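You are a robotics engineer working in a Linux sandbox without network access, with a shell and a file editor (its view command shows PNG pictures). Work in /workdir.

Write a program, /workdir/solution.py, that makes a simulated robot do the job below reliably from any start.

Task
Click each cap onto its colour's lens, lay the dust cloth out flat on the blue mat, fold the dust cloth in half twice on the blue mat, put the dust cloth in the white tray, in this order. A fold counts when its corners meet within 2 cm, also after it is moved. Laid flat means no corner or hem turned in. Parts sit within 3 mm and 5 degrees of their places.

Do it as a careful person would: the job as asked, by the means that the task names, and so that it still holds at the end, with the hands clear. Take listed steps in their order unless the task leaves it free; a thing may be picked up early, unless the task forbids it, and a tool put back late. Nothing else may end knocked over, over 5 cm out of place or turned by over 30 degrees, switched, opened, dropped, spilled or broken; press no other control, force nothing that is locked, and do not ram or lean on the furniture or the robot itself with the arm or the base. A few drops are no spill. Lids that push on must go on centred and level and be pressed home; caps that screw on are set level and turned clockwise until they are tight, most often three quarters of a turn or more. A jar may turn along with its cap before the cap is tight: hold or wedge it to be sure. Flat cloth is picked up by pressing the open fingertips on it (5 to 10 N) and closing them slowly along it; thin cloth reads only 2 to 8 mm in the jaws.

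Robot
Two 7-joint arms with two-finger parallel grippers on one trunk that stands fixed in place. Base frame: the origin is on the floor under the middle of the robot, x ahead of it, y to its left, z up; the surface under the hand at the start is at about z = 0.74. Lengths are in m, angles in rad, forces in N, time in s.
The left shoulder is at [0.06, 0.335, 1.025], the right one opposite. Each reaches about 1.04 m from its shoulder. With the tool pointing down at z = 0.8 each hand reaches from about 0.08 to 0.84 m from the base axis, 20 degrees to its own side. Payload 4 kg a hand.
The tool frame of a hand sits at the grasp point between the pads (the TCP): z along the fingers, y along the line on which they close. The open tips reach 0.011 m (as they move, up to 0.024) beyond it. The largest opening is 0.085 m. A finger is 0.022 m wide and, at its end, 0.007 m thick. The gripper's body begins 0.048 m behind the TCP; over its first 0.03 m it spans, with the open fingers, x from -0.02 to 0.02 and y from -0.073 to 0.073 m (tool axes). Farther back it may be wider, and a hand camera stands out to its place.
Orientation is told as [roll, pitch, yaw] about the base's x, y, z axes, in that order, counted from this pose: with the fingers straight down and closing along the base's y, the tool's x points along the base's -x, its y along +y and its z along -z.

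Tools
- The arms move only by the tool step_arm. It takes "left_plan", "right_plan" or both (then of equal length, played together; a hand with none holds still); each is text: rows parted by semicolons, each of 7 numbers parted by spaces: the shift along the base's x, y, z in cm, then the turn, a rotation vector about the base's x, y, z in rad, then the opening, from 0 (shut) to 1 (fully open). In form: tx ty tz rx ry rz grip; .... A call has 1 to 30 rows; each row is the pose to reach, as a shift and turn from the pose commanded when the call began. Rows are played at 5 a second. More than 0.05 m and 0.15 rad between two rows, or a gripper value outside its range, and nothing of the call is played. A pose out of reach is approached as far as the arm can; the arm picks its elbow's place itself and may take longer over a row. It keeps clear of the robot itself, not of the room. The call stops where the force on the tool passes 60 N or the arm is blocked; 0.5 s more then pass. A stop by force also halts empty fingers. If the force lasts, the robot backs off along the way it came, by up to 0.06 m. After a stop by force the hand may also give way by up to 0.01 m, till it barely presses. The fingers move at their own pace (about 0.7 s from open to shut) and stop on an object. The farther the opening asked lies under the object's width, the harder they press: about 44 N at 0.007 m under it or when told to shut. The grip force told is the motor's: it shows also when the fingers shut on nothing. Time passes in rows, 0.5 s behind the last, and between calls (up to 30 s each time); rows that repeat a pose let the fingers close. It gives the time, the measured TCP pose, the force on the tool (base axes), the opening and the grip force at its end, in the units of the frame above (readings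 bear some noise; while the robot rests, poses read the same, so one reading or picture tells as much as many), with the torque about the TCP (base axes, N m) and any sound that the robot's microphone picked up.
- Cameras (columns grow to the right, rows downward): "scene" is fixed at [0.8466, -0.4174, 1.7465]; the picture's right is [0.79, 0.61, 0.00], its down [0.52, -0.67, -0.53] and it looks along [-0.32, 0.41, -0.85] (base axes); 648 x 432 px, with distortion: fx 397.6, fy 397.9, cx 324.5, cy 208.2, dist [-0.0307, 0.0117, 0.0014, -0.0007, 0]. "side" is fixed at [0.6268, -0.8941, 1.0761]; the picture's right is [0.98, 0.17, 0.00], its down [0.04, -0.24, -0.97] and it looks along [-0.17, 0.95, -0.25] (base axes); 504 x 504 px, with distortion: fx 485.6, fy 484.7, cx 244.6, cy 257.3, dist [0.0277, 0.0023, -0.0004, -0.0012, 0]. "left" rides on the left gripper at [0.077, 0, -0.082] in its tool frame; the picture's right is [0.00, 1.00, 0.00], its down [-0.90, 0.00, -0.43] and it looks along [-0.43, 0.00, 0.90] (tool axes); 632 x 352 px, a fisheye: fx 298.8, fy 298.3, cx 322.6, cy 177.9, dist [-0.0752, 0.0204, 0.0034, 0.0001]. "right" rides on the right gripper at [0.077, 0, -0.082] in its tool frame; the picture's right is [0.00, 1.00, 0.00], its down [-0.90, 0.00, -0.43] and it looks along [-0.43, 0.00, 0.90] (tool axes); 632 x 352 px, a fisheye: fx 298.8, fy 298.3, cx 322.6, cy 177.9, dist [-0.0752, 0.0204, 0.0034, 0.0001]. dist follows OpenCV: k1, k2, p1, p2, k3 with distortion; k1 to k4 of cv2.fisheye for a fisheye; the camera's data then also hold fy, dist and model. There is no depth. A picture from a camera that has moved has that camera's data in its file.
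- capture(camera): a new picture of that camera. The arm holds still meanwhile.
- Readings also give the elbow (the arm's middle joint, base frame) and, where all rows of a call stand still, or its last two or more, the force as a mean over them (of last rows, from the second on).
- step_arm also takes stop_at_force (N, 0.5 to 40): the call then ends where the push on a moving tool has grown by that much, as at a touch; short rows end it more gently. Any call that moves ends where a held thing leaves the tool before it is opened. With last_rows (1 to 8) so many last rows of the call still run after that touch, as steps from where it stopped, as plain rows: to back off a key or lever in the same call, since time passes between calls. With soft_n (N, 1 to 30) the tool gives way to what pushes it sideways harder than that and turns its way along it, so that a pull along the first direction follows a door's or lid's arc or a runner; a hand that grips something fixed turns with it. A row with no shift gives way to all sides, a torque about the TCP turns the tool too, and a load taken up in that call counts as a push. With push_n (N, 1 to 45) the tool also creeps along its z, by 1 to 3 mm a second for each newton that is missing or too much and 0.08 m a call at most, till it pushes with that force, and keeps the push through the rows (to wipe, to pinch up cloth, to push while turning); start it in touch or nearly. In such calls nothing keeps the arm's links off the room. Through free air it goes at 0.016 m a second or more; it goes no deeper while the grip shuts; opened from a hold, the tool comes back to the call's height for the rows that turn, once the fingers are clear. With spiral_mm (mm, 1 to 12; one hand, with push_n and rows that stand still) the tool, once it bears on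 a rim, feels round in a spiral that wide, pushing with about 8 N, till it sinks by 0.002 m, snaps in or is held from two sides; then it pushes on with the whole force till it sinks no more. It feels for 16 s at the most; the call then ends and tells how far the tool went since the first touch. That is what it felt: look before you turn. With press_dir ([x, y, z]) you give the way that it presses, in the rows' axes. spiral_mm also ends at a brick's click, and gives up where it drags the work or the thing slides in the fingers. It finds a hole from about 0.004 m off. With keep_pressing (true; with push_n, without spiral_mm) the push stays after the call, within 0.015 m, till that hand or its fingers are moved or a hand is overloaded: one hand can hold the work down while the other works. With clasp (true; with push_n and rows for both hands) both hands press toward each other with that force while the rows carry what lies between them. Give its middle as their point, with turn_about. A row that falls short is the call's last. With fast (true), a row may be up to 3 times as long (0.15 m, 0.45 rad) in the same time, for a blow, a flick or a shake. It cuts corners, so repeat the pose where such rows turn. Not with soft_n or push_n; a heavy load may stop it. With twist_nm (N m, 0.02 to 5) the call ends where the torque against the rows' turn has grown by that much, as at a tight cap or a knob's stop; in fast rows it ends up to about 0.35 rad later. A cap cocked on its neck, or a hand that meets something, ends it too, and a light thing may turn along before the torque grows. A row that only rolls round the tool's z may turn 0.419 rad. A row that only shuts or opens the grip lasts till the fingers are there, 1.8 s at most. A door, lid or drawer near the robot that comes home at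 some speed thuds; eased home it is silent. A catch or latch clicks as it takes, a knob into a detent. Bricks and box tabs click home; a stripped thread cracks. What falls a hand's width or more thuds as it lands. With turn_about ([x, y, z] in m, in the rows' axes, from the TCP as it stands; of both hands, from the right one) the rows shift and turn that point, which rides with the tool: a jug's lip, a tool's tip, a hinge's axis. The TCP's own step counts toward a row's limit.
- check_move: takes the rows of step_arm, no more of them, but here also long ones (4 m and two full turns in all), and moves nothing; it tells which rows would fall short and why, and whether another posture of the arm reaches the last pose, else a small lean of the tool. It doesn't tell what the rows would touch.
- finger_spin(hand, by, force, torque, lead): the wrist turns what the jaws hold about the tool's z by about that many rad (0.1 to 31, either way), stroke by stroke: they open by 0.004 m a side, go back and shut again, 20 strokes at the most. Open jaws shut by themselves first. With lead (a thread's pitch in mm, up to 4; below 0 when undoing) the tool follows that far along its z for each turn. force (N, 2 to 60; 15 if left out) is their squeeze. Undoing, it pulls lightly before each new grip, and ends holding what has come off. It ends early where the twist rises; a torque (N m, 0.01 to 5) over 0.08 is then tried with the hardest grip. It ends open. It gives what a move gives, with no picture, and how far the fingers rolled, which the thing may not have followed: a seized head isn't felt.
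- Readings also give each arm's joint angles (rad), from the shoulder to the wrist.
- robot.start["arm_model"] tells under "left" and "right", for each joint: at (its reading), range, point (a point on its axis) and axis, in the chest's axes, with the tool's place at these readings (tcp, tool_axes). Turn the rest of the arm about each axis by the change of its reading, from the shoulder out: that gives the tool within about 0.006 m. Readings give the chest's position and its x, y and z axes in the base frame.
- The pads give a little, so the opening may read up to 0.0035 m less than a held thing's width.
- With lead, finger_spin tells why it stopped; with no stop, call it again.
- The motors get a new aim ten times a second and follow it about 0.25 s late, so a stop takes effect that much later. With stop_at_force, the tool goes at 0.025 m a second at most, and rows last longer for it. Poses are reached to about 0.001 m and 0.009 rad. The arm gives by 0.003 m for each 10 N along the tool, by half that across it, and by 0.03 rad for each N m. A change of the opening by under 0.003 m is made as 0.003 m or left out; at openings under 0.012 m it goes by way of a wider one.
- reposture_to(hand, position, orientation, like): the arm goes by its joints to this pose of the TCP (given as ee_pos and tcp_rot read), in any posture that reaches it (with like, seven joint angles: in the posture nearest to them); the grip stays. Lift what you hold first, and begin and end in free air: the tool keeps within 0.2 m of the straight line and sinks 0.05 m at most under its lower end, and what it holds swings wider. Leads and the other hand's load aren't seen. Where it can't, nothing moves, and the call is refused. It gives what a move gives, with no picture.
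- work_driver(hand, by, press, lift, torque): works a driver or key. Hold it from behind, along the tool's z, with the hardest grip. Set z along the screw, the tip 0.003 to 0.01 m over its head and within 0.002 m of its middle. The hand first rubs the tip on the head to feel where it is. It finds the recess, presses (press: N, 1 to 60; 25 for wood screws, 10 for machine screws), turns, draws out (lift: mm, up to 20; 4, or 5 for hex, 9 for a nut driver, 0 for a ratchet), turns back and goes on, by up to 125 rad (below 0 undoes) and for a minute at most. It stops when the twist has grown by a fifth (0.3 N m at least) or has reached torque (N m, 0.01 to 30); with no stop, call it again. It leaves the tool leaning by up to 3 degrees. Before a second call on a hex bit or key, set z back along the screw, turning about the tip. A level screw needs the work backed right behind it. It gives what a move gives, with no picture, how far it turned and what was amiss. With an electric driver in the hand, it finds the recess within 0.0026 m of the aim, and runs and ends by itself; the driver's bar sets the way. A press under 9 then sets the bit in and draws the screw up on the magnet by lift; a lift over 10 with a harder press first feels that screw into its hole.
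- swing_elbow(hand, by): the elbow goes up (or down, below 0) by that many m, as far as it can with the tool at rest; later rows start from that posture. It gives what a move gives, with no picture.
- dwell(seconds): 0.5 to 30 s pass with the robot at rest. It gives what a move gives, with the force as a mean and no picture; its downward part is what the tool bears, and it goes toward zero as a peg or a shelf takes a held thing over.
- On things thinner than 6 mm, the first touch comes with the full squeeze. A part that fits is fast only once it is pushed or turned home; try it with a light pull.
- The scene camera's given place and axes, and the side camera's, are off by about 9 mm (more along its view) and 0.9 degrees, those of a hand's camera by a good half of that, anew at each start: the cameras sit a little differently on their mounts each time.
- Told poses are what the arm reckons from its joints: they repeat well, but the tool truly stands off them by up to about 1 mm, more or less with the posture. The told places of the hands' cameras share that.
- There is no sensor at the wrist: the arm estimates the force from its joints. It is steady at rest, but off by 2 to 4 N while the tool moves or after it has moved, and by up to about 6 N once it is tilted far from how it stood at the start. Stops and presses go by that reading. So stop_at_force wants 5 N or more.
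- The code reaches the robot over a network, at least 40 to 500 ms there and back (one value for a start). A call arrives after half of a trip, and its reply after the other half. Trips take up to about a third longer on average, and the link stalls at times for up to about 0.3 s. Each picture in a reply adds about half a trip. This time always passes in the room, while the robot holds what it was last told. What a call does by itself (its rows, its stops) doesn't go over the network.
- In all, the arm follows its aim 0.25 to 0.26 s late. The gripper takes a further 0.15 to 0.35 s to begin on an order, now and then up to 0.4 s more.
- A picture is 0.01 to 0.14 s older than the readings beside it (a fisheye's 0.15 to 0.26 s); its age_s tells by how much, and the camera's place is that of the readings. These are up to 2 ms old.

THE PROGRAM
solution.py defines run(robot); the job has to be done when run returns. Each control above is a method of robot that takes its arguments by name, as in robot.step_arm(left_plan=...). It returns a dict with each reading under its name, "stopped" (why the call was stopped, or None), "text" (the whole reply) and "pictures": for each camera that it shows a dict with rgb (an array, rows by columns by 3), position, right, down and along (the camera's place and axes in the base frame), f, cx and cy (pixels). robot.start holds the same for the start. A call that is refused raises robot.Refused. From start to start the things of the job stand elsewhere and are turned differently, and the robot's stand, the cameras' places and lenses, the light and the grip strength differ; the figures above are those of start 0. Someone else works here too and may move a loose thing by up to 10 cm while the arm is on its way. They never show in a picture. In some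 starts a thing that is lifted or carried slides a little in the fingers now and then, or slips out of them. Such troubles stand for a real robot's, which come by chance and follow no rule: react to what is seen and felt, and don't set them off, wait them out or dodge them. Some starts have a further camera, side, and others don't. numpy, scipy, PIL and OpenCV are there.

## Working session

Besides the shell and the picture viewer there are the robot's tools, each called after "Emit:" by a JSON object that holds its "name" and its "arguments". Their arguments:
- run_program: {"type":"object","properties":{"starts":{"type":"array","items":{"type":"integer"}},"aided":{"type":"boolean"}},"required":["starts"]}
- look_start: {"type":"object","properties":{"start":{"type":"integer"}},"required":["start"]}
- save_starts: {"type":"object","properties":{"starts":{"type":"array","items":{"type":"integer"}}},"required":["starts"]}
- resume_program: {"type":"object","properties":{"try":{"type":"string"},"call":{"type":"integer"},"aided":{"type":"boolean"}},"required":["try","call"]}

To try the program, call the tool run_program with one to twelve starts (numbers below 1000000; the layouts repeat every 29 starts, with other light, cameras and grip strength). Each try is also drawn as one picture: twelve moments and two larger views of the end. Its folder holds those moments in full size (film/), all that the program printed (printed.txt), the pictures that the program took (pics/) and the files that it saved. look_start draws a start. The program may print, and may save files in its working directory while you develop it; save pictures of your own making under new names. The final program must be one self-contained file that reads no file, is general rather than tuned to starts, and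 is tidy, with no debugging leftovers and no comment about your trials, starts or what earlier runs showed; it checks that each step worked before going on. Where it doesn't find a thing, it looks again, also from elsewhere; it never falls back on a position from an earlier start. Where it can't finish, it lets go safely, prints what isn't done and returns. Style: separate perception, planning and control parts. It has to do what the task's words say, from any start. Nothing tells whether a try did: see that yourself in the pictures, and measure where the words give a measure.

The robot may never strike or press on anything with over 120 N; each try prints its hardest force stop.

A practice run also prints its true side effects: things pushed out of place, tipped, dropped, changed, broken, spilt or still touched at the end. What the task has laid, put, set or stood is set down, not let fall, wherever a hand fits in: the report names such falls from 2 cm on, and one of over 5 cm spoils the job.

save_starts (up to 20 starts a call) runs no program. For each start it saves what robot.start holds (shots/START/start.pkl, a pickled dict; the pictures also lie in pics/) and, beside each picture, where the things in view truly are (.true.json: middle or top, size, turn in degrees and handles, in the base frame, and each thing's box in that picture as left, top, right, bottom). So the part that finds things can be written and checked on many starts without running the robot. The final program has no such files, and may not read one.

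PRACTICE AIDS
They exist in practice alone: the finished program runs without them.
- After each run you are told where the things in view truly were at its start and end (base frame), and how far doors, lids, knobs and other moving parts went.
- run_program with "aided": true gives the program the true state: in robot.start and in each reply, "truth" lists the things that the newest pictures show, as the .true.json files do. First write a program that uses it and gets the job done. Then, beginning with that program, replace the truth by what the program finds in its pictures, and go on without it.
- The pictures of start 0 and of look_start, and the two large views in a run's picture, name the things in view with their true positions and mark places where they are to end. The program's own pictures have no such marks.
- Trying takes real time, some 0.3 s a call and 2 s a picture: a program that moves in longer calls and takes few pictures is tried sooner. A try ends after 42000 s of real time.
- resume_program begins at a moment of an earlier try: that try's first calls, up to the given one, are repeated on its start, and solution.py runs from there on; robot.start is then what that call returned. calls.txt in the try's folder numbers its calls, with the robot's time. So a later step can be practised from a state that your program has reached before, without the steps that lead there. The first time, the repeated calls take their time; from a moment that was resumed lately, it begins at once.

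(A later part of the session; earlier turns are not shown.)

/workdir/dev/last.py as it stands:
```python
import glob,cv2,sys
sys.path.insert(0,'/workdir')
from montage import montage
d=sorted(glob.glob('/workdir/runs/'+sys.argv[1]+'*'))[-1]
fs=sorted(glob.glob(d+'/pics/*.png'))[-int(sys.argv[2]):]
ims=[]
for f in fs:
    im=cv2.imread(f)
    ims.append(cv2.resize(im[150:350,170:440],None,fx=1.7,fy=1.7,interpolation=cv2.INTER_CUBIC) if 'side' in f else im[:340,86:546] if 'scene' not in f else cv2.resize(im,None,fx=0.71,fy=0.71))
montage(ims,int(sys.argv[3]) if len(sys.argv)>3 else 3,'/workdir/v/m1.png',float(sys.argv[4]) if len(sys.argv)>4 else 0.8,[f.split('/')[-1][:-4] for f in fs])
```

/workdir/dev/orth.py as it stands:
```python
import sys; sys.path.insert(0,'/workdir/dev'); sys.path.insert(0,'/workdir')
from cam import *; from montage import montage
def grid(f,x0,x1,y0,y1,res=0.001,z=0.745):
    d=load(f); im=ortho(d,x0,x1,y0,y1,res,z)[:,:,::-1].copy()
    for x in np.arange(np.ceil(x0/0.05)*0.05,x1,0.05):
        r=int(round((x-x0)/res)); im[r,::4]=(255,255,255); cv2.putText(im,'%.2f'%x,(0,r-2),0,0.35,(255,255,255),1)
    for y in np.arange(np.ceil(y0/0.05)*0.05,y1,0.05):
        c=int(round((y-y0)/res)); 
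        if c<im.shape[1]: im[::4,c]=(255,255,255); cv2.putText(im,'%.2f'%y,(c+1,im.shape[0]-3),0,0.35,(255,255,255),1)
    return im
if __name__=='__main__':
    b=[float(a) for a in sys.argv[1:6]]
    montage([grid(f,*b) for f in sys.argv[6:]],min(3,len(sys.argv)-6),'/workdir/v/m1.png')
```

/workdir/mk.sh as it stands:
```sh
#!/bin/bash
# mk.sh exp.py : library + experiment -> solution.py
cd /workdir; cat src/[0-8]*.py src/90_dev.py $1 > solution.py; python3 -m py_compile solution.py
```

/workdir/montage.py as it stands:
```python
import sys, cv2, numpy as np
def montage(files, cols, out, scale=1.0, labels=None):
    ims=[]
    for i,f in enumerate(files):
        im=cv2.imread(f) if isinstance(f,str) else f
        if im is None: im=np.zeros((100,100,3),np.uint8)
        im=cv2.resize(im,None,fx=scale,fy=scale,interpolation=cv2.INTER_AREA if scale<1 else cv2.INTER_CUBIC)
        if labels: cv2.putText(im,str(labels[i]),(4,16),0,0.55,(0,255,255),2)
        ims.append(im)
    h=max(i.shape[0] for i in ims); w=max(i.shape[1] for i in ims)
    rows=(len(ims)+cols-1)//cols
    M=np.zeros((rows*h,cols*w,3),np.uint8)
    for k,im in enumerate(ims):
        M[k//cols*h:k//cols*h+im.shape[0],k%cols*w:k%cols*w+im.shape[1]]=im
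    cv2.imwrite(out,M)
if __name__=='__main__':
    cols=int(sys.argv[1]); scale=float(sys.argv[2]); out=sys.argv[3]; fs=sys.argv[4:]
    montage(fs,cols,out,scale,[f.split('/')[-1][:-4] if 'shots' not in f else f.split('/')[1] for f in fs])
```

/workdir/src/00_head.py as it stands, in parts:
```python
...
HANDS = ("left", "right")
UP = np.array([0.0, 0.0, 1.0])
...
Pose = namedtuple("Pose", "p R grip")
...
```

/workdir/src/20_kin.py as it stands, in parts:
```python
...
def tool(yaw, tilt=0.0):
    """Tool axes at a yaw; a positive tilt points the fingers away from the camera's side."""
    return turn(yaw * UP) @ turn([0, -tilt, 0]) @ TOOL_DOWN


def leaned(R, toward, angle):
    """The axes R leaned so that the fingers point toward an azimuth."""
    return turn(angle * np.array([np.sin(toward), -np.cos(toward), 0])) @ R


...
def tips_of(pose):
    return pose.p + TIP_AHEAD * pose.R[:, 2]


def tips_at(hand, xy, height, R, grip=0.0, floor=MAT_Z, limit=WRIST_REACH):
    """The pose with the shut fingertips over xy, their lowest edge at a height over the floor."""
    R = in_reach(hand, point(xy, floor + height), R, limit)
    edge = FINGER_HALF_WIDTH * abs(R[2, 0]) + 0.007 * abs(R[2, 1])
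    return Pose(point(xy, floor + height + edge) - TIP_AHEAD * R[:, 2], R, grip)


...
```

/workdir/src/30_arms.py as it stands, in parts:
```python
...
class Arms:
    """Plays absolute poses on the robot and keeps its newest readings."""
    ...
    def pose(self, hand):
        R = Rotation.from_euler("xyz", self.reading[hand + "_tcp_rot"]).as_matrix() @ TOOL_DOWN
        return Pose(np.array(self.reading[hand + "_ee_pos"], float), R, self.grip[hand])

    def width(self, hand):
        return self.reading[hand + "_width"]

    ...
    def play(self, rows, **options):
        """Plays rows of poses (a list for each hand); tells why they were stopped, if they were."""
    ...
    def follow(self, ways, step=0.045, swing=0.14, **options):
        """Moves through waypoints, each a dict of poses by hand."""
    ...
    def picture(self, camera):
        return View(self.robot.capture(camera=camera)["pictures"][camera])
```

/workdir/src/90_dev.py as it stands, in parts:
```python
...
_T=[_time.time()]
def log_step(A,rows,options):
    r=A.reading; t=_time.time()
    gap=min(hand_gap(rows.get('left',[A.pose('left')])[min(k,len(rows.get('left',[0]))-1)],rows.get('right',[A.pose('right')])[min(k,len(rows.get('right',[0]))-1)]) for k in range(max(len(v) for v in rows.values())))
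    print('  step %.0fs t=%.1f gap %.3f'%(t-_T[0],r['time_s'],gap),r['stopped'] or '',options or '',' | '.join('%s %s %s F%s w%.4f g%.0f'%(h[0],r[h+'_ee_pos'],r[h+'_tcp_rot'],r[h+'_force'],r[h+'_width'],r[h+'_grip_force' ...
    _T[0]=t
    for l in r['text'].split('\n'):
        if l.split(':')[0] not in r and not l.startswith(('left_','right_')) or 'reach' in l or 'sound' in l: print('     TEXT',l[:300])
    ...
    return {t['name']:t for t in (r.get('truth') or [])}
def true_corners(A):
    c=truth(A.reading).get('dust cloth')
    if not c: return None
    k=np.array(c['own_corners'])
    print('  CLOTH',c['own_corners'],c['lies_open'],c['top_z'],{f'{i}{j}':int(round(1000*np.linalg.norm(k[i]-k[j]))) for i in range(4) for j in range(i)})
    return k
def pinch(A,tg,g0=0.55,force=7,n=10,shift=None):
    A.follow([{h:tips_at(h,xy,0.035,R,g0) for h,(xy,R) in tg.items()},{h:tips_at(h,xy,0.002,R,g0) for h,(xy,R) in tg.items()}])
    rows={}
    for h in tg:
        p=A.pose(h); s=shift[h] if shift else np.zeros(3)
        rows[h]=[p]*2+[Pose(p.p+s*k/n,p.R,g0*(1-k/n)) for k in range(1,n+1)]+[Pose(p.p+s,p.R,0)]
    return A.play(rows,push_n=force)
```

Emit:
{"name": "resume_program", "arguments": {"try": "012_start0", "call": 44, "aided": true}}

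```text
start 0: the program ran to its end; ended at 121 s after 15 calls; force stops 0; side effects: none; picture: runs/021_start0/film.png
truly, at the start (base frame, m): purple lens cap middle [0.678, -0.304, 0.746], turned -99.0 degrees; red lens cap middle [0.549, -0.31, 0.746], turned -93.0 degrees; yellow lens cap middle [0.474, -0.306, 0.746], turned -72.0 degrees; green lens cap middle [0.754, -0.298, 0.746], turned -80.0 degrees; blue lens cap middle [0.472, -0.378, 0.746], turned 99.0 degrees; dust cloth middle [0.632, 0.123, 0.751], its own corners [[0.472, -0.053, 0.743], [0.631, -0.012, 0.743], [0.796, 0.29, 0.761], [0.654, 0.249, 0.743]], 39% lying open; blue mat top [0.675, 0.09, 0.742], turned -90.0 degrees; white tray top [0.618, 0.49, 0.744], turned -83.0 degrees; chamber cover middle [0.58, -0.47, 0.757], turned -90.0 degrees; scrap tray middle [0.72, -0.47, 0.751], turned -90.0 degrees
truly, at the end (base frame, m): purple lens cap middle [0.678, -0.304, 0.746], turned -99.0 degrees; red lens cap middle [0.549, -0.31, 0.746], turned -93.0 degrees; yellow lens cap middle [0.474, -0.306, 0.746], turned -72.0 degrees; green lens cap middle [0.754, -0.298, 0.746], turned -80.0 degrees; blue lens cap middle [0.472, -0.378, 0.746], turned 99.0 degrees; dust cloth middle [0.54, 0.051, 0.752], its own corners [[0.668, 0.004, 0.743], [0.663, 0.008, 0.743], [0.478, 0.05, 0.743], [0.583, -0.071, 0.743]], 36% lying open; blue mat top [0.675, 0.09, 0.742], turned -90.0 degrees; white tray top [0.618, 0.49, 0.744], turned -83.0 degrees; white tray middle [0.618, 0.49, 0.755], turned -83.0 degrees
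  CLOTH [[0.668, -0.132, 0.744], [0.671, 0.164, 0.744], [0.665, 0.17, 0.743], [0.667, -0.126, 0.743]] 0.54 0.758 {'10': 296, '20': 302, '21': 9, '30': 6, '31': 290, '32': 296}
  step 6s t=93.0 gap 0.076   l [0.6597, 0.0599, 0.8652] [-0.002, 0.002, 3.127] F[-1.2, -0.2, 0.8] w0.0512 g0 | r [0.4801, -0.0204, 0.8655] [-0.004, -0.002, 0.002] F[1.4, -1.7, -1.1] w0.0515 g0
  step 6s t=95.1 gap 0.039   l [0.6524, 0.0206, 0.7686] [0.007, -0.002, 3.136] F[0.4, -1.5, 1.0] w0.0515 g0 | r [0.4813, 0.0199, 0.768] [-0.004, -0.002, 0.004] F[0.0, 0.1, 1.2] w0.0515 g0
  step 69s t=104.3 gap 0.040  {'push_n': 20} l [0.6551, 0.016, 0.768] [0.011, 0.01, 3.136] F[-2.6, -2.5, 19.4] w0.0023 g44 | r [0.4855, 0.0227, 0.7674] [0.003, -0.021, -0.005] F[2.5, 1.0, 20.6] w0.0023 g12
  step 12s t=105.7 gap 0.039   l [0.6527, 0.0204, 0.7766] [0.002, -0.002, 3.136] F[-0.8, -1.2, 0.1] w0.0023 g44 | r [0.4809, 0.0198, 0.7798] [0.004, -0.002, -0.002] F[0.6, -1.2, 1.4] w0.0023 g10
  CLOTH [[0.669, -0.107, 0.745], [0.66, 0.153, 0.743], [0.654, 0.158, 0.743], [0.669, -0.111, 0.743]] 0.43 0.776 {'10': 260, '20': 265, '21': 8, '30': 4, '31': 264, '32': 269}
  step 35s t=110.1 gap 0.041   l [0.6483, -0.1268, 0.918] [0.117, 0.153, 3.138] F[-0.5, -1.5, 0.2] w0.0023 g44 | r [0.4796, -0.1287, 0.9178] [0.0, -0.147, -0.002] F[-2.3, 0.1, 0.8] w0.0023 g10
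  CLOTH [[0.668, -0.12, 0.771], [0.656, -0.128, 0.763], [0.477, -0.013, 0.743], [0.604, -0.128, 0.743]] 0.19 0.916 {'10': 16, '20': 221, '21': 214, '30': 70, '31': 56, '32': 171}
  step 30s t=114.2 gap 0.045   l [0.6526, 0.1421, 0.7743] [0.605, 0.005, 3.133] F[-0.9, -1.2, 2.4] w0.0023 g44 | r [0.4773, 0.1413, 0.7781] [-0.527, -0.183, 0.124] F[-0.8, 0.1, -0.5] w0.0023 g10
  CLOTH [[0.668, 0.005, 0.743], [0.663, 0.009, 0.743], [0.478, 0.05, 0.743], [0.583, -0.071, 0.743]] 0.34 0.781 {'10': 6, '20': 195, '21': 189, '30': 114, '31': 113, '32': 160}
  step 12s t=116.7 gap 0.068   l [0.6529, 0.1737, 0.8166] [0.597, 0.002, 3.134] F[1.1, -1.3, 0.8] w0.0252 g0 | r [0.4769, 0.1688, 0.8179] [-0.463, -0.23, 0.152] F[1.6, 0.1, -0.6] w0.0252 g0
  step 3s t=119.5 gap 0.082   l [0.6606, 0.1219, 0.9362] [0.0, 0.004, 3.131] F[0.0, -0.5, 0.2] w0.0512 g0 | r [0.4664, 0.0013, 0.9375] [-0.003, -0.152, 0.0] F[-0.1, -3.2, 0.7] w0.0512 g0
  CLOTH [[0.668, 0.004, 0.743], [0.663, 0.008, 0.743], [0.478, 0.05, 0.743], [0.583, -0.071, 0.743]] 0.36 0.78 {'10': 6, '20': 195, '21': 190, '30': 113, '31': 112, '32': 160}
```

```bash
cd /workdir; python3 dev/last.py 021 7 4 0.7
```

```text
(no output)
```

View /workdir/v/m1.png

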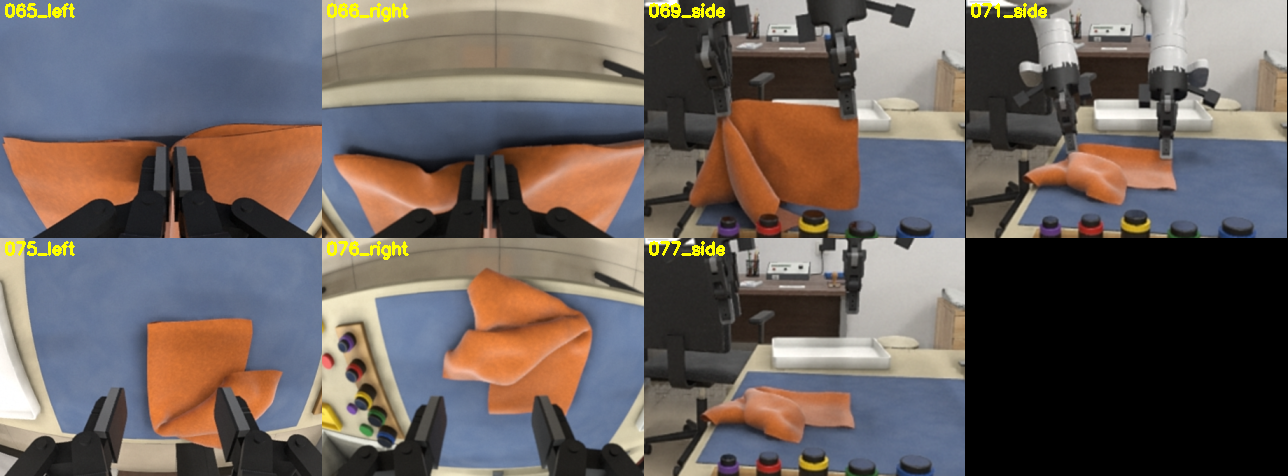

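```bash
cd /workdir; python3 - <<'E'
s=open('src/90_dev.py').read()
s=s.replace("def log_step(A,rows,options):\n","QUIET=[False]\ndef log_step(A,rows,options):\n    if QUIET[0] and not A.reading['stopped'] and 'reach' not in A.reading['text']: return\n")
s=s.replace("def true_corners(A):","def true_corners(A,show=True):").replace("    print('  CLOTH'","    if show: print('  CLOTH'")
open('src/90_dev.py','w').write(s)
E
cat > exp/p4.py <<'E'
TRIALS=[(0.02,1.0,10,5),(-0.07,1.0,10,5),(0.11,1.0,10,5)]
def run(robot):
    A=Arms(robot); A.grip={'left':0.6,'right':0.6}; QUIET[0]=True
    R=tool(0.0,0)
    A.follow([{'left':tips_at('left',[0.64,0.02],0.06,R,0.6),'right':Pose(np.array([0.45,-0.3,0.95]),tool(0),0.6)}])
    for y,g0,force,n in TRIALS:
        a=true_corners(A,0); x=a[:,0].mean()-0.022
        pinch(A,{'left':((x,y),R)},g0=g0,force=force,n=n)
        b=true_corners(A,0); w0=A.width('left'); p=A.pose('left'); g=A.reading['left_grip_force']
        A.follow([{'left':Pose(p.p+0.05*UP,p.R,0)}],step=0.015)
        c=true_corners(A,0); A.picture('side')
        print('RESULT',y,g0,force,n,'top',np.round(1000*(b-a)[[0,1],1]),'bottom',np.round(1000*(b-a)[[3,2],1]),'lifted',np.round(1000*(c-a)[[0,1,3,2],1]),'w',w0,A.width('left'),'g',g,A.reading['left_grip_force'])
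        A.follow([{'left':Pose(p.p+0.001*UP,p.R,0)}],step=0.015)
        p=A.pose('left')
        A.play({'left':[p,Pose(p.p,p.R,g0),Pose(p.p,p.R,g0)]},push_n=force)
        for k in range(2):
            if not A.follow([{'left':tips_at('left',[x,y],0.045,R,g0)}]): break
    true_corners(A); A.follow([{'left':tips_at('left',[0.62,0.02],0.17,R,1)}]); A.picture('left')
E
./mk.sh exp/p4.py
```

```text
(no output)
```

Emit:
{"name": "resume_program", "arguments": {"try": "012_start0", "call": 44, "aided": true}}

```text
start 0: the program ran to its end; ended at 139 s after 24 calls; force stops 0; side effects: none; picture: runs/022_start0/film.png
truly, at the start (base frame, m): purple lens cap middle [0.678, -0.304, 0.746], turned -99.0 degrees; red lens cap middle [0.549, -0.31, 0.746], turned -93.0 degrees; yellow lens cap middle [0.474, -0.306, 0.746], turned -72.0 degrees; green lens cap middle [0.754, -0.298, 0.746], turned -80.0 degrees; blue lens cap middle [0.472, -0.378, 0.746], turned 99.0 degrees; dust cloth middle [0.632, 0.123, 0.751], its own corners [[0.472, -0.053, 0.743], [0.631, -0.012, 0.743], [0.796, 0.29, 0.761], [0.654, 0.249, 0.743]], 39% lying open; blue mat top [0.675, 0.09, 0.742], turned -90.0 degrees; white tray top [0.618, 0.49, 0.744], turned -83.0 degrees; chamber cover middle [0.58, -0.47, 0.757], turned -90.0 degrees; scrap tray middle [0.72, -0.47, 0.751], turned -90.0 degrees
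truly, at the end (base frame, m): purple lens cap middle [0.678, -0.304, 0.746], turned -99.0 degrees; red lens cap middle [0.549, -0.31, 0.746], turned -93.0 degrees; yellow lens cap middle [0.474, -0.306, 0.746], turned -72.0 degrees; green lens cap middle [0.754, -0.298, 0.746], turned -80.0 degrees; blue lens cap middle [0.472, -0.378, 0.746], turned 99.0 degrees; dust cloth middle [0.6, 0.019, 0.747], its own corners [[0.705, -0.098, 0.743], [0.705, 0.119, 0.743], [0.696, 0.146, 0.743], [0.653, -0.038, 0.743]], 47% lying open; blue mat top [0.675, 0.09, 0.742], turned -90.0 degrees; white tray top [0.618, 0.49, 0.744], turned -83.0 degrees; chamber cover middle [0.58, -0.47, 0.757], turned -90.0 degrees; scrap tray middle [0.72, -0.47, 0.751], turned -90.0 degrees
RESULT 0.02 1.0 10 5 top [ 32. -36.] bottom [ 26. -32.] lifted [ 44. -56.  22. -31.] w 0.0125 0.0125 g 38.4 38.7
RESULT -0.07 1.0 10 5 top [ 29. -19.] bottom [ 16. -19.] lifted [ 45. -18.  58. -18.] w 0.0117 0.0112 g 41.7 40.0
RESULT 0.11 1.0 10 5 top [-4. -5.] bottom [ -4. -15.] lifted [  1.  -7.  -3. -26.] w 0.0036 0.0036 g 15.9 15.7
  CLOTH [[0.705, -0.098, 0.743], [0.705, 0.119, 0.743], [0.696, 0.146, 0.743], [0.653, -0.038, 0.743]] 0.47 0.766 {'10': 217, '20': 244, '21': 28, '30': 79, '31': 165, '32': 189}
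```

```bash
cd /workdir; python3 dev/last.py 022 4 4 0.7
```

```text
(no output)
```

View /workdir/v/m1.png

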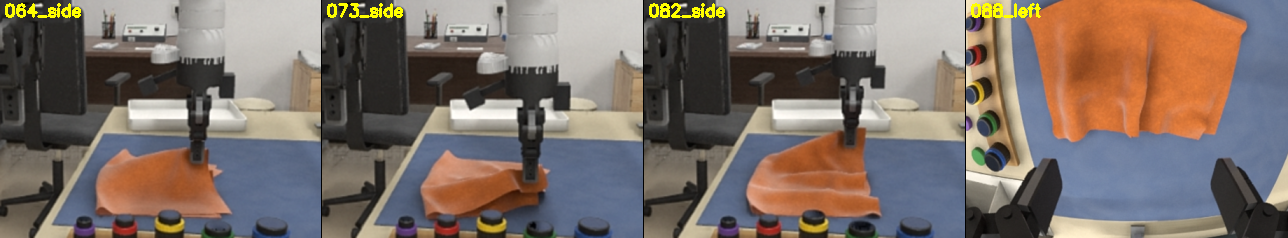

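```bash
cd /workdir; cat > exp/p5.py <<'E'
TRIALS=[(0.02,0.45,10,0.06),(-0.08,0.35,10,0.12),(0.12,0.6,10,0.06)]
def run(robot):
    A=Arms(robot); A.grip={'left':0.6,'right':0.6}; QUIET[0]=True
    A.follow([{'left':tips_at('left',[0.64,0.02],0.06,tool(np.pi/2),0.6),'right':Pose(np.array([0.45,-0.3,0.95]),tool(0),0.6)}])
    for y,g0,force,ln in TRIALS:
        R=leaned(tool(np.pi/2),np.pi,ln); w=g0*0.085
        a=true_corners(A,0); x=0.669+0.008-w/2
        pinch(A,{'left':((x,y),R)},g0=g0,force=force,n=6,shift={'left':np.array([-w/2,0,0])})
        b=true_corners(A,0); w0=A.width('left'); p=A.pose('left'); g=A.reading['left_grip_force']; A.picture('left')
        A.follow([{'left':Pose(p.p+0.06*UP,p.R,0)}],step=0.015)
        c=true_corners(A,0); A.picture('left')
        print('RESULT',y,g0,force,ln,'pinched',np.round(1000*(b-a)[[0,3,1,2],:2]).tolist(),'lifted',np.round(1000*(c-a)[[0,3,1,2],:2]).tolist(),'w',w0,A.width('left'),'g',g,A.reading['left_grip_force'])
        A.follow([{'left':Pose(p.p+[0.03,0,0.005],p.R,0)}],step=0.015)
        p=A.pose('left')
        A.play({'left':[p,Pose(p.p,p.R,0.3)]})
        for k in range(2):
            if not A.follow([{'left':tips_at('left',[x+0.04,y],0.045,R,0.3)}]): break
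    true_corners(A)
E
./mk.sh exp/p5.py
```

```text
(no output)
```

Emit:
{"name": "resume_program", "arguments": {"try": "012_start0", "call": 44, "aided": true}}

```text
start 0: the program ran to its end; ended at 128 s after 25 calls; force stops 0; side effects: none; picture: runs/023_start0/film.png
truly, at the start (base frame, m): purple lens cap middle [0.678, -0.304, 0.746], turned -99.0 degrees; red lens cap middle [0.549, -0.31, 0.746], turned -93.0 degrees; yellow lens cap middle [0.474, -0.306, 0.746], turned -72.0 degrees; green lens cap middle [0.754, -0.298, 0.746], turned -80.0 degrees; blue lens cap middle [0.472, -0.378, 0.746], turned 99.0 degrees; dust cloth middle [0.632, 0.123, 0.751], its own corners [[0.472, -0.053, 0.743], [0.631, -0.012, 0.743], [0.796, 0.29, 0.761], [0.654, 0.249, 0.743]], 39% lying open; blue mat top [0.675, 0.09, 0.742], turned -90.0 degrees; white tray top [0.618, 0.49, 0.744], turned -83.0 degrees; chamber cover middle [0.58, -0.47, 0.757], turned -90.0 degrees; scrap tray middle [0.72, -0.47, 0.751], turned -90.0 degrees
truly, at the end (base frame, m): purple lens cap middle [0.678, -0.304, 0.746], turned -99.0 degrees; red lens cap middle [0.549, -0.31, 0.746], turned -93.0 degrees; yellow lens cap middle [0.474, -0.306, 0.746], turned -72.0 degrees; green lens cap middle [0.754, -0.298, 0.746], turned -80.0 degrees; blue lens cap middle [0.472, -0.378, 0.746], turned 99.0 degrees; dust cloth middle [0.603, 0.013, 0.746], its own corners [[0.741, -0.104, 0.743], [0.702, 0.124, 0.745], [0.663, 0.16, 0.743], [0.684, -0.128, 0.743]], 51% lying open; blue mat top [0.675, 0.09, 0.742], turned -90.0 degrees; chamber cover middle [0.58, -0.47, 0.757], turned -90.0 degrees; scrap tray middle [0.72, -0.47, 0.751], turned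 -90.0 degrees; white tray middle [0.618, 0.49, 0.755], turned -83.0 degrees; red patch plug middle [1.137, 0.113, 0.746], turned 90.0 degrees; red patch plug middle [1.137, 0.153, 0.746], turned 90.0 degrees
RESULT 0.02 0.45 10 0.06 pinched [[10.0, 12.0], [9.0, 20.0], [10.0, -11.0], [11.0, -11.0]] lifted [[20.0, 33.0], [10.0, 12.0], [17.0, -36.0], [10.0, -9.0]] w 0.0016 0.0016 g 43.8 44.4
RESULT -0.08 0.35 10 0.12 pinched [[-30.0, 7.0], [-16.0, 11.0], [11.0, -10.0], [10.0, -13.0]] lifted [[-10.0, 22.0], [-3.0, 6.0], [11.0, -10.0], [10.0, -13.0]] w 0.0016 0.0016 g 43.9 43.4
RESULT 0.12 0.6 10 0.06 pinched [[2.0, 10.0], [4.0, 9.0], [-48.0, -4.0], [-42.0, -3.0]] lifted [[6.0, 9.0], [4.0, 10.0], [-51.0, -4.0], [-34.0, 2.0]] w 0.0023 0.0023 g 44.2 44.0
  CLOTH [[0.741, -0.104, 0.743], [0.702, 0.124, 0.745], [0.663, 0.16, 0.743], [0.684, -0.128, 0.743]] 0.51 0.769 {'10': 231, '20': 275, '21': 53, '30': 62, '31': 253, '32': 289}
```

```bash
cd /workdir; python3 dev/last.py 023 6 3 0.8
```

```text
(no output)
```

View /workdir/v/m1.png

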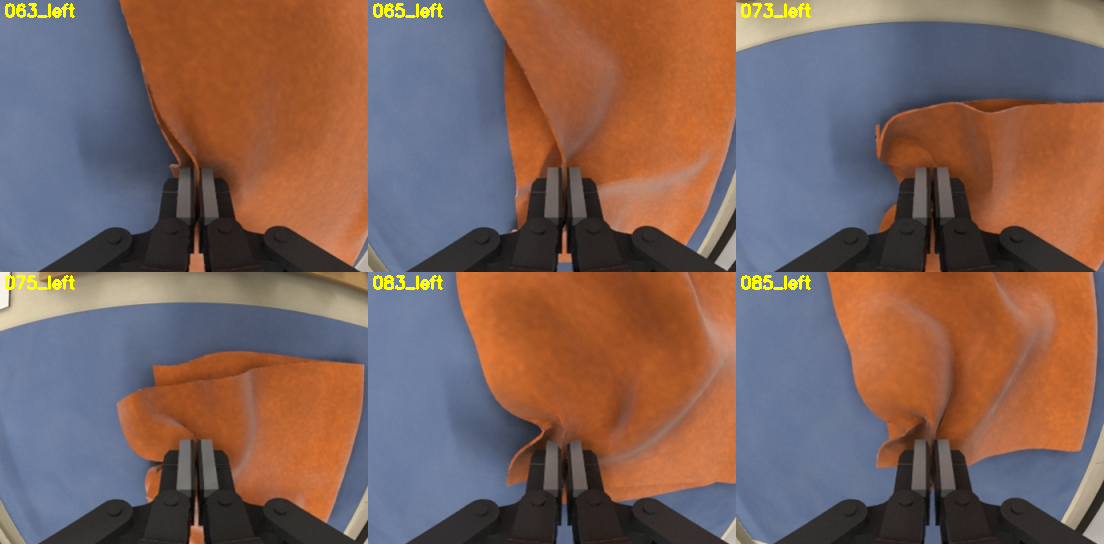

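```bash
cd /workdir; python3 - <<'E'
s=open('src/90_dev.py').read()
s=s.replace("n=10,shift=None):","n=10,shift=None,g1=0):").replace("g0*(1-k/n)) for k in range(1,n+1)]+[Pose(p.p+s,p.R,0)]","g0+(g1-g0)*k/n) for k in range(1,n+1)]+[Pose(p.p+s,p.R,g1)]")
open('src/90_dev.py','w').write(s)
E
cat > exp/p4.py <<'E'
TRIALS=[(0.02,0.7,20,4,0.035),(0.02,0.7,20,4,0.035),(0.02,0.7,10,4,0.035)]
def run(robot):
    A=Arms(robot); A.grip={'left':0.6,'right':0.6}; QUIET[0]=True
    R=tool(np.pi-0.01,0)
    A.follow([{'left':Pose(np.array([0.66,0.18,0.95]),tool(np.pi/2,0),0.6),'right':Pose(np.array([0.45,-0.25,0.95]),tool(0),0.6)},{'left':tips_at('left',[0.65,0.02],0.06,R,0.6)}])
    for y,g0,force,n,g1 in TRIALS:
        a=true_corners(A,0); x=a[:,0].mean()-0.025
        pinch(A,{'left':((x,y),R)},g0=g0,force=force,n=n,g1=g1)
        b=true_corners(A,0); w0=A.width('left'); p=A.pose('left'); g=A.reading['left_grip_force']
        A.follow([{'left':Pose(p.p+0.06*UP,p.R,g1)}],step=0.015)
        c=true_corners(A,0); A.picture('left')
        print('RESULT',y,g0,force,n,'top',np.round(1000*(b-a)[[0,1],1]),'bottom',np.round(1000*(b-a)[[3,2],1]),'lifted',np.round(1000*(c-b)[[0,1,3,2],1]),'w',w0,A.width('left'),'g',g,A.reading['left_grip_force'])
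        A.follow([{'left':Pose(p.p+0.001*UP,p.R,g1)}],step=0.015)
        p=A.pose('left')
        A.play({'left':[p,Pose(p.p,p.R,1),Pose(p.p,p.R,1)]},push_n=force)
        for k in range(2):
            if not A.follow([{'left':tips_at('left',[x,y],0.045,R,g0)}]): break
        true_corners(A)
E
./mk.sh exp/p4.py
```

```text
(no output)
```

Emit:
{"name": "resume_program", "arguments": {"try": "012_start0", "call": 44, "aided": true}}

```text
start 0: the program ran to its end; ended at 133 s after 22 calls; force stops 0; side effects: none; picture: runs/024_start0/film.png
truly, at the start (base frame, m): purple lens cap middle [0.678, -0.304, 0.746], turned -99.0 degrees; red lens cap middle [0.549, -0.31, 0.746], turned -93.0 degrees; yellow lens cap middle [0.474, -0.306, 0.746], turned -72.0 degrees; green lens cap middle [0.754, -0.298, 0.746], turned -80.0 degrees; blue lens cap middle [0.472, -0.378, 0.746], turned 99.0 degrees; dust cloth middle [0.632, 0.123, 0.751], its own corners [[0.472, -0.053, 0.743], [0.631, -0.012, 0.743], [0.796, 0.29, 0.761], [0.654, 0.249, 0.743]], 39% lying open; blue mat top [0.675, 0.09, 0.742], turned -90.0 degrees; white tray top [0.618, 0.49, 0.744], turned -83.0 degrees; chamber cover middle [0.58, -0.47, 0.757], turned -90.0 degrees; scrap tray middle [0.72, -0.47, 0.751], turned -90.0 degrees
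truly, at the end (base frame, m): purple lens cap middle [0.678, -0.304, 0.746], turned -99.0 degrees; red lens cap middle [0.549, -0.31, 0.746], turned -93.0 degrees; yellow lens cap middle [0.474, -0.306, 0.746], turned -72.0 degrees; green lens cap middle [0.754, -0.298, 0.746], turned -80.0 degrees; blue lens cap middle [0.472, -0.378, 0.746], turned 99.0 degrees; dust cloth middle [0.612, 0.031, 0.748], its own corners [[0.74, -0.066, 0.743], [0.708, 0.121, 0.743], [0.687, 0.167, 0.743], [0.724, -0.07, 0.743]], 46% lying open; blue mat top [0.675, 0.09, 0.742], turned -90.0 degrees; white tray top [0.618, 0.49, 0.744], turned -83.0 degrees; chamber cover middle [0.58, -0.47, 0.757], turned -90.0 degrees; scrap tray middle [0.72, -0.47, 0.751], turned -90.0 degrees
RESULT 0.02 0.7 20 4 top [ 31. -53.] bottom [ 24. -31.] lifted [ 24. -19.  24. -19.] w 0.0047 0.0047 g 11.8 11.6
  CLOTH [[0.686, -0.124, 0.744], [0.683, 0.146, 0.744], [0.673, 0.161, 0.743], [0.684, -0.113, 0.743]] 0.51 0.761 {'10': 270, '20': 285, '21': 18, '30': 11, '31': 259, '32': 274}
RESULT 0.02 0.7 20 4 top [ 23. -30.] bottom [ 22. -25.] lifted [ 17. -15.  -2.   1.] w 0.012 0.0117 g 33.1 30.6
  CLOTH [[0.71, -0.116, 0.743], [0.697, 0.136, 0.743], [0.675, 0.169, 0.743], [0.693, -0.119, 0.743]] 0.49 0.761 {'10': 252, '20': 287, '21': 40, '30': 17, '31': 255, '32': 289}
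RESULT 0.02 0.7 10 4 top [ 20. -32.] bottom [ 18. -27.] lifted [ 35. -32.  32. -24.] w 0.0052 0.0047 g 14.7 14.5
  CLOTH [[0.74, -0.066, 0.743], [0.708, 0.121, 0.743], [0.687, 0.167, 0.743], [0.724, -0.07, 0.743]] 0.46 0.779 {'10': 190, '20': 239, '21': 51, '30': 16, '31': 192, '32': 240}
```

```bash
cd /workdir; python3 dev/last.py 024 3 3 0.8
```

```text
(no output)
```

View /workdir/v/m1.png

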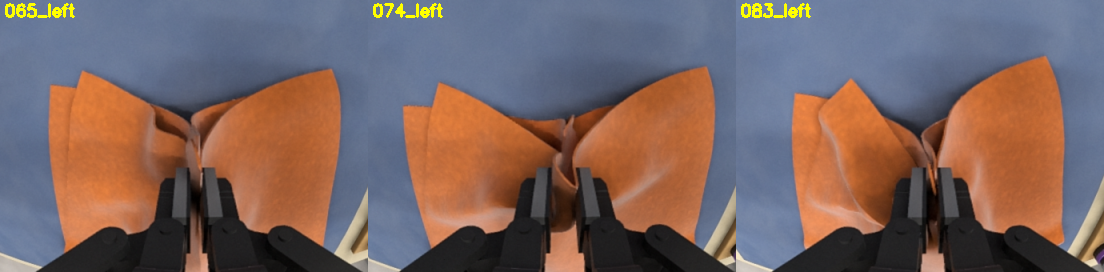

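```bash
cd /workdir; tail -4 runs/020_start0/calls.txt; python3 dev/orth.py 0.44 0.72 -0.06 0.2 0.0007 runs/020_start0/pics/074_left.png runs/020_start0/pics/075_right.png; cat > exp/p6.py <<'E'
def run(robot):
    A=Arms(robot); A.grip={'left':0.6,'right':0.6}; QUIET[0]=True
    A.follow([{'right':Pose(np.array([0.45,-0.25,0.95]),tool(0),0.6)}])
    yc=0.128
    for x,g0,force,ln,g1 in [(0.655,0.40,12,0.12,0.03)]:
        R=leaned(tool(np.pi-0.01),-np.pi/2,ln); w=g0*0.085
        a=true_corners(A,0); y=yc+0.007-w/2
        A.follow([{'left':tips_at('left',[x,y],0.03,R,g0)}]); A.picture('left')
        pinch(A,{'left':((x,y),R)},g0=g0,force=force,n=6,shift={'left':np.array([0,-w/2,0])},g1=g1)
        b=true_corners(A,0); w0=A.width('left'); p=A.pose('left'); g=A.reading['left_grip_force']; A.picture('left')
        A.follow([{'left':Pose(p.p+[0,0.02,0.045],p.R,g1)}],step=0.015)
        c=true_corners(A,0); A.picture('left')
        A.follow([{'left':Pose(p.p+[-0.02,0.08,0.045],p.R,g1)}],step=0.015)
        d=true_corners(A,0); A.picture('left')
        print('RESULT',g0,force,ln,[np.round(1000*(k-a)[:,:2]).tolist() for k in (b,c,d)],'w',w0,A.width('left'),'g',g,A.reading['left_grip_force'])
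E
./mk.sh exp/p6.py
```

```text
55 117.6 s step_arm
56 117.8 s capture
57 118.3 s capture
58 118.7 s capture
```

View /workdir/v/m1.png

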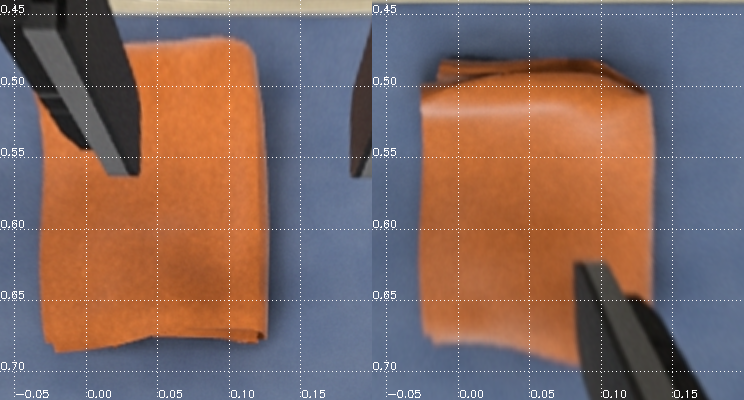

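Emit:
{"name": "resume_program", "arguments": {"try": "020_start0", "call": 58, "aided": true}}

```text
start 0: the program ran to its end; ended at 133 s after 10 calls; force stops 0; side effects: lc cloth is still touched; picture: runs/025_start0/film.png
truly, at the start (base frame, m): purple lens cap middle [0.678, -0.304, 0.746], turned -99.0 degrees; red lens cap middle [0.549, -0.31, 0.746], turned -93.0 degrees; yellow lens cap middle [0.474, -0.306, 0.746], turned -72.0 degrees; green lens cap middle [0.754, -0.298, 0.746], turned -80.0 degrees; blue lens cap middle [0.472, -0.378, 0.746], turned 99.0 degrees; dust cloth middle [0.632, 0.123, 0.751], its own corners [[0.472, -0.053, 0.743], [0.631, -0.012, 0.743], [0.796, 0.29, 0.761], [0.654, 0.249, 0.743]], 39% lying open; blue mat top [0.675, 0.09, 0.742], turned -90.0 degrees; white tray top [0.618, 0.49, 0.744], turned -83.0 degrees; chamber cover middle [0.58, -0.47, 0.757], turned -90.0 degrees; scrap tray middle [0.72, -0.47, 0.751], turned -90.0 degrees
truly, at the end (base frame, m): purple lens cap middle [0.678, -0.304, 0.746], turned -99.0 degrees; red lens cap middle [0.549, -0.31, 0.746], turned -93.0 degrees; yellow lens cap middle [0.474, -0.306, 0.746], turned -72.0 degrees; green lens cap middle [0.754, -0.298, 0.746], turned -80.0 degrees; blue lens cap middle [0.472, -0.378, 0.746], turned 99.0 degrees; dust cloth middle [0.584, 0.126, 0.757], its own corners [[0.703, 0.105, 0.743], [0.684, 0.126, 0.743], [0.683, 0.084, 0.743], [0.693, 0.089, 0.743]], 23% lying open; blue mat top [0.675, 0.09, 0.742], turned -90.0 degrees; white tray top [0.618, 0.49, 0.744], turned -83.0 degrees; white tray middle [0.618, 0.49, 0.755], turned -83.0 degrees; chamber cover middle [0.58, -0.47, 0.757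], turned -90.0 degrees; scrap tray middle [0.72, -0.47, 0.751], turned -90.0 degrees
RESULT 0.4 12 0.12 [[[17.0, 7.0], [7.0, -3.0], [5.0, -4.0], [7.0, -1.0]], [[20.0, 32.0], [7.0, 22.0], [10.0, 20.0], [12.0, 26.0]], [[23.0, 119.0], [7.0, 101.0], [20.0, 101.0], [20.0, 110.0]]] w 0.0039 0.0039 g 10.5 10.2
```

```bash
cd /workdir; python3 dev/last.py 025 4 2 1.1
```

```text
(no output)
```

View /workdir/v/m1.png

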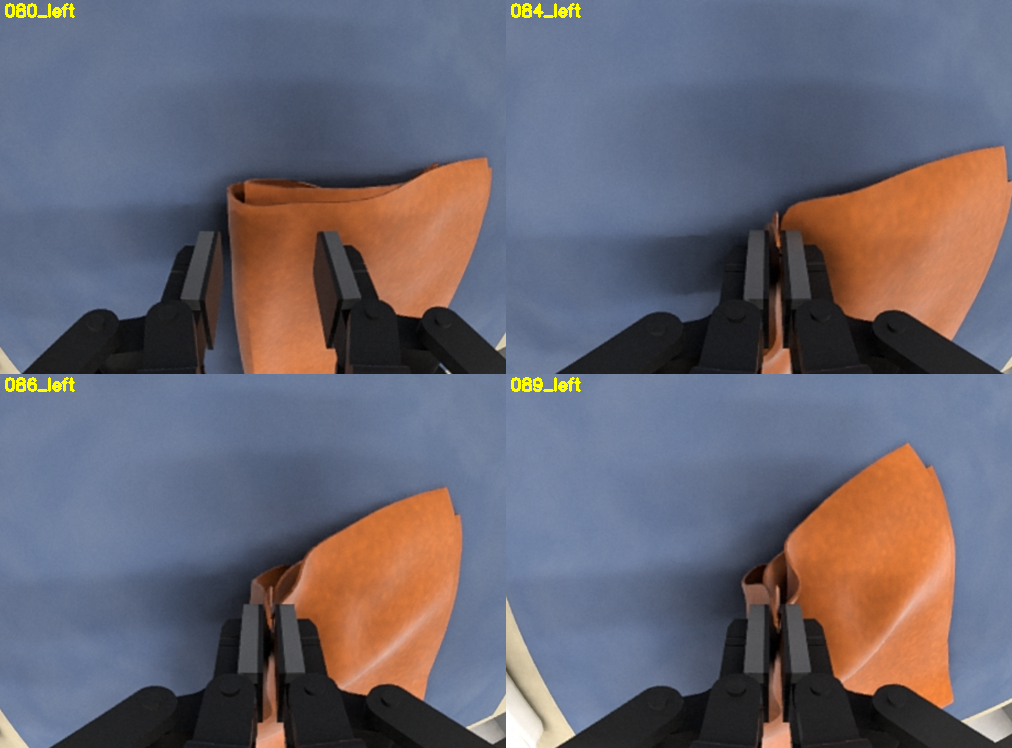

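```bash
cd /workdir; cat > exp/f2.py <<'E'
def run(robot):
    A=Arms(robot); A.grip={'left':0.6,'right':0.6}; QUIET[0]=True
    c=true_corners(A,0)
    ym=0.02; G=0.03
    xs={'right':0.492,'left':0.668-0.022}
    RB={'right':tool(0,0.0),'left':tool(np.pi-0.01,0)}
    A.follow([{'left':Pose(np.array([0.66,0.18,0.95]),tool(np.pi/2,0),0.6),'right':Pose(np.array([0.50,-0.1,0.92]),RB['right'],0.6)},
            {'left':tips_at('left',[0.66,0.06],0.1,RB['left'],0.6),'right':tips_at('right',[0.48,-0.02],0.1,RB['right'],0.6)}])
    QUIET[0]=False
    pinch(A,{h:((xs[h],ym),RB[h]) for h in HANDS},force=24,n=4,g0=0.72,g1=G)
    true_corners(A)
    A.follow([{h:Pose(A.pose(h).p+0.025*UP,A.pose(h).R,G) for h in HANDS}],step=0.0125)
    A.picture('left'); A.picture('right'); QUIET[0]=True
    xs={h:tips_of(A.pose(h))[0] for h in HANDS}; xs['right']+=0.002
    RB['right']=tool(0,0.15)
    def at(y,z,g=G,t=0):
        return {h:tips_at(h,[xs[h],y],z,leaned(RB[h],-np.pi/2,t),g) for h in HANDS}
    A.follow([at(ym,0.10),at(ym-0.03,0.15),at(-0.13,0.15)],step=0.03)
    true_corners(A); A.picture('side'); print(A.width('left'),A.width('right'))
    A.follow([at(-0.10,0.13),at(-0.01,0.095,G,0.2),at(0.08,0.03,G,0.5),at(0.12,0.01,G,0.6)],step=0.035)
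    true_corners(A); A.picture('side')
    A.follow([at(0.12,0.012,0.3,0.6),at(0.16,0.05,0.3,0.6)],step=0.03)
    A.follow([{'left':tips_at('left',[0.66,0.12],0.17,RB['left'],0.6),'right':tips_at('right',[0.47,0.0],0.17,RB['right'],0.6)}])
    true_corners(A); A.picture('left'); A.picture('right'); A.picture('side')
E
./mk.sh exp/f2.py
```

```text
(no output)
```

Emit:
{"name": "resume_program", "arguments": {"try": "012_start0", "call": 44, "aided": true}}

```text
start 0: the program ran to its end; ended at 114 s after 15 calls; force stops 0; side effects: none; picture: runs/026_start0/film.png
truly, at the start (base frame, m): purple lens cap middle [0.678, -0.304, 0.746], turned -99.0 degrees; red lens cap middle [0.549, -0.31, 0.746], turned -93.0 degrees; yellow lens cap middle [0.474, -0.306, 0.746], turned -72.0 degrees; green lens cap middle [0.754, -0.298, 0.746], turned -80.0 degrees; blue lens cap middle [0.472, -0.378, 0.746], turned 99.0 degrees; dust cloth middle [0.632, 0.123, 0.751], its own corners [[0.472, -0.053, 0.743], [0.631, -0.012, 0.743], [0.796, 0.29, 0.761], [0.654, 0.249, 0.743]], 39% lying open; blue mat top [0.675, 0.09, 0.742], turned -90.0 degrees; white tray top [0.618, 0.49, 0.744], turned -83.0 degrees; chamber cover middle [0.58, -0.47, 0.757], turned -90.0 degrees; scrap tray middle [0.72, -0.47, 0.751], turned -90.0 degrees
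truly, at the end (base frame, m): purple lens cap middle [0.678, -0.304, 0.746], turned -99.0 degrees; red lens cap middle [0.549, -0.31, 0.746], turned -93.0 degrees; yellow lens cap middle [0.474, -0.306, 0.746], turned -72.0 degrees; green lens cap middle [0.754, -0.298, 0.746], turned -80.0 degrees; blue lens cap middle [0.472, -0.378, 0.746], turned 99.0 degrees; dust cloth middle [0.573, 0.072, 0.748], its own corners [[0.667, -0.004, 0.743], [0.675, 0.019, 0.743], [0.652, -0.007, 0.743], [0.658, -0.012, 0.744]], 27% lying open; blue mat top [0.675, 0.09, 0.742], turned -90.0 degrees; white tray top [0.618, 0.49, 0.744], turned -83.0 degrees; white tray middle [0.618, 0.49, 0.755], turned -83.0 degrees
  step 9s t=94.2 gap 0.022   l [0.6464, 0.0194, 0.7689] [0.003, 0.002, 3.136] F[0.1, -0.7, 2.3] w0.0616 g0 | r [0.4915, 0.02, 0.7686] [0.002, -0.002, 0.002] F[0.2, -0.3, 0.8] w0.0616 g0
  step 36s t=98.4 gap 0.023  {'push_n': 24} l [0.6509, 0.02, 0.7682] [0.002, 0.021, 3.138] F[-2.3, 3.6, 24.4] w0.0112 g35 | r [0.4955, 0.0232, 0.7676] [0.01, -0.018, -0.004] F[1.7, 1.2, 24.8] w0.0029 g19
  CLOTH [[0.673, -0.104, 0.743], [0.673, 0.136, 0.744], [0.667, 0.142, 0.743], [0.67, -0.105, 0.743]] 0.42 0.769 {'10': 240, '20': 246, '21': 9, '30': 3, '31': 241, '32': 247}
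  step 19s t=100.4 gap 0.023   l [0.6456, 0.02, 0.7751] [0.003, 0.002, 3.133] F[-0.2, -1.0, 0.4] w0.0047 g12 | r [0.4916, 0.0197, 0.7774] [0.0, -0.003, -0.002] F[0.7, -0.3, 0.0] w0.0023 g18
  CLOTH [[0.674, -0.142, 0.774], [0.679, -0.14, 0.785], [0.667, -0.133, 0.766], [0.666, -0.133, 0.763]] 0.11 0.915 {'10': 12, '20': 14, '21': 24, '30': 16, '31': 26, '32': 3}
0.0047 0.0023
  CLOTH [[0.677, -0.003, 0.743], [0.683, 0.02, 0.743], [0.661, -0.008, 0.743], [0.668, -0.012, 0.744]] 0.25 0.776 {'10': 24, '20': 17, '21': 36, '30': 13, '31': 35, '32': 8}
  CLOTH [[0.667, -0.004, 0.743], [0.675, 0.019, 0.743], [0.652, -0.007, 0.743], [0.658, -0.012, 0.744]] 0.27 0.776 {'10': 24, '20': 15, '21': 35, '30': 12, '31': 35, '32': 8}
```

```bash
cd /workdir; python3 dev/last.py 026 7 4 0.7
```

```text
(no output)
```

View /workdir/v/m1.png

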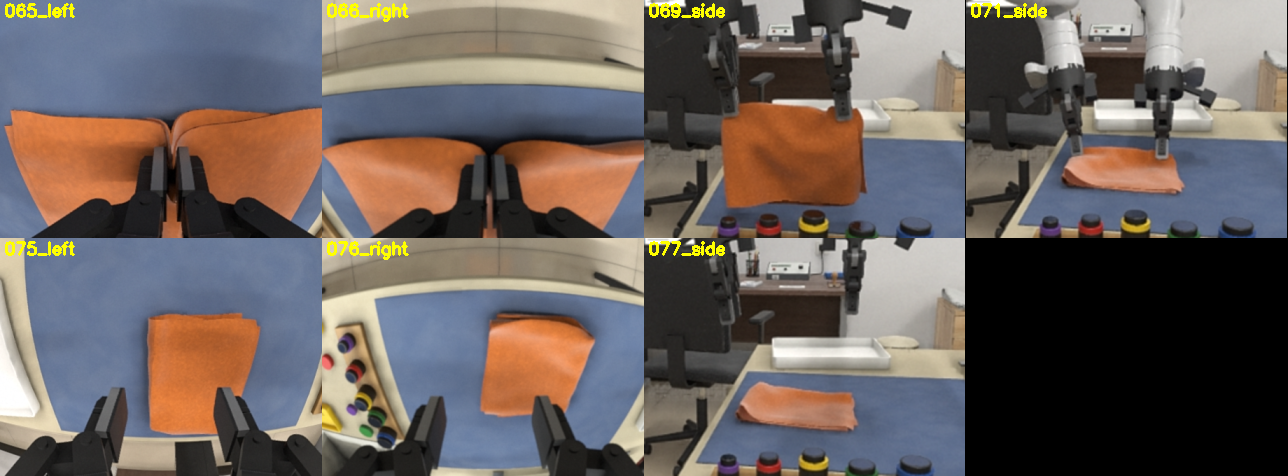

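```bash
cd /workdir; tail -2 runs/026_start0/calls.txt; python3 dev/orth.py 0.44 0.72 -0.06 0.2 0.0007 runs/026_start0/pics/075_left.png runs/026_start0/pics/076_right.png
```

```text
58 113.0 s capture
59 113.4 s capture
```

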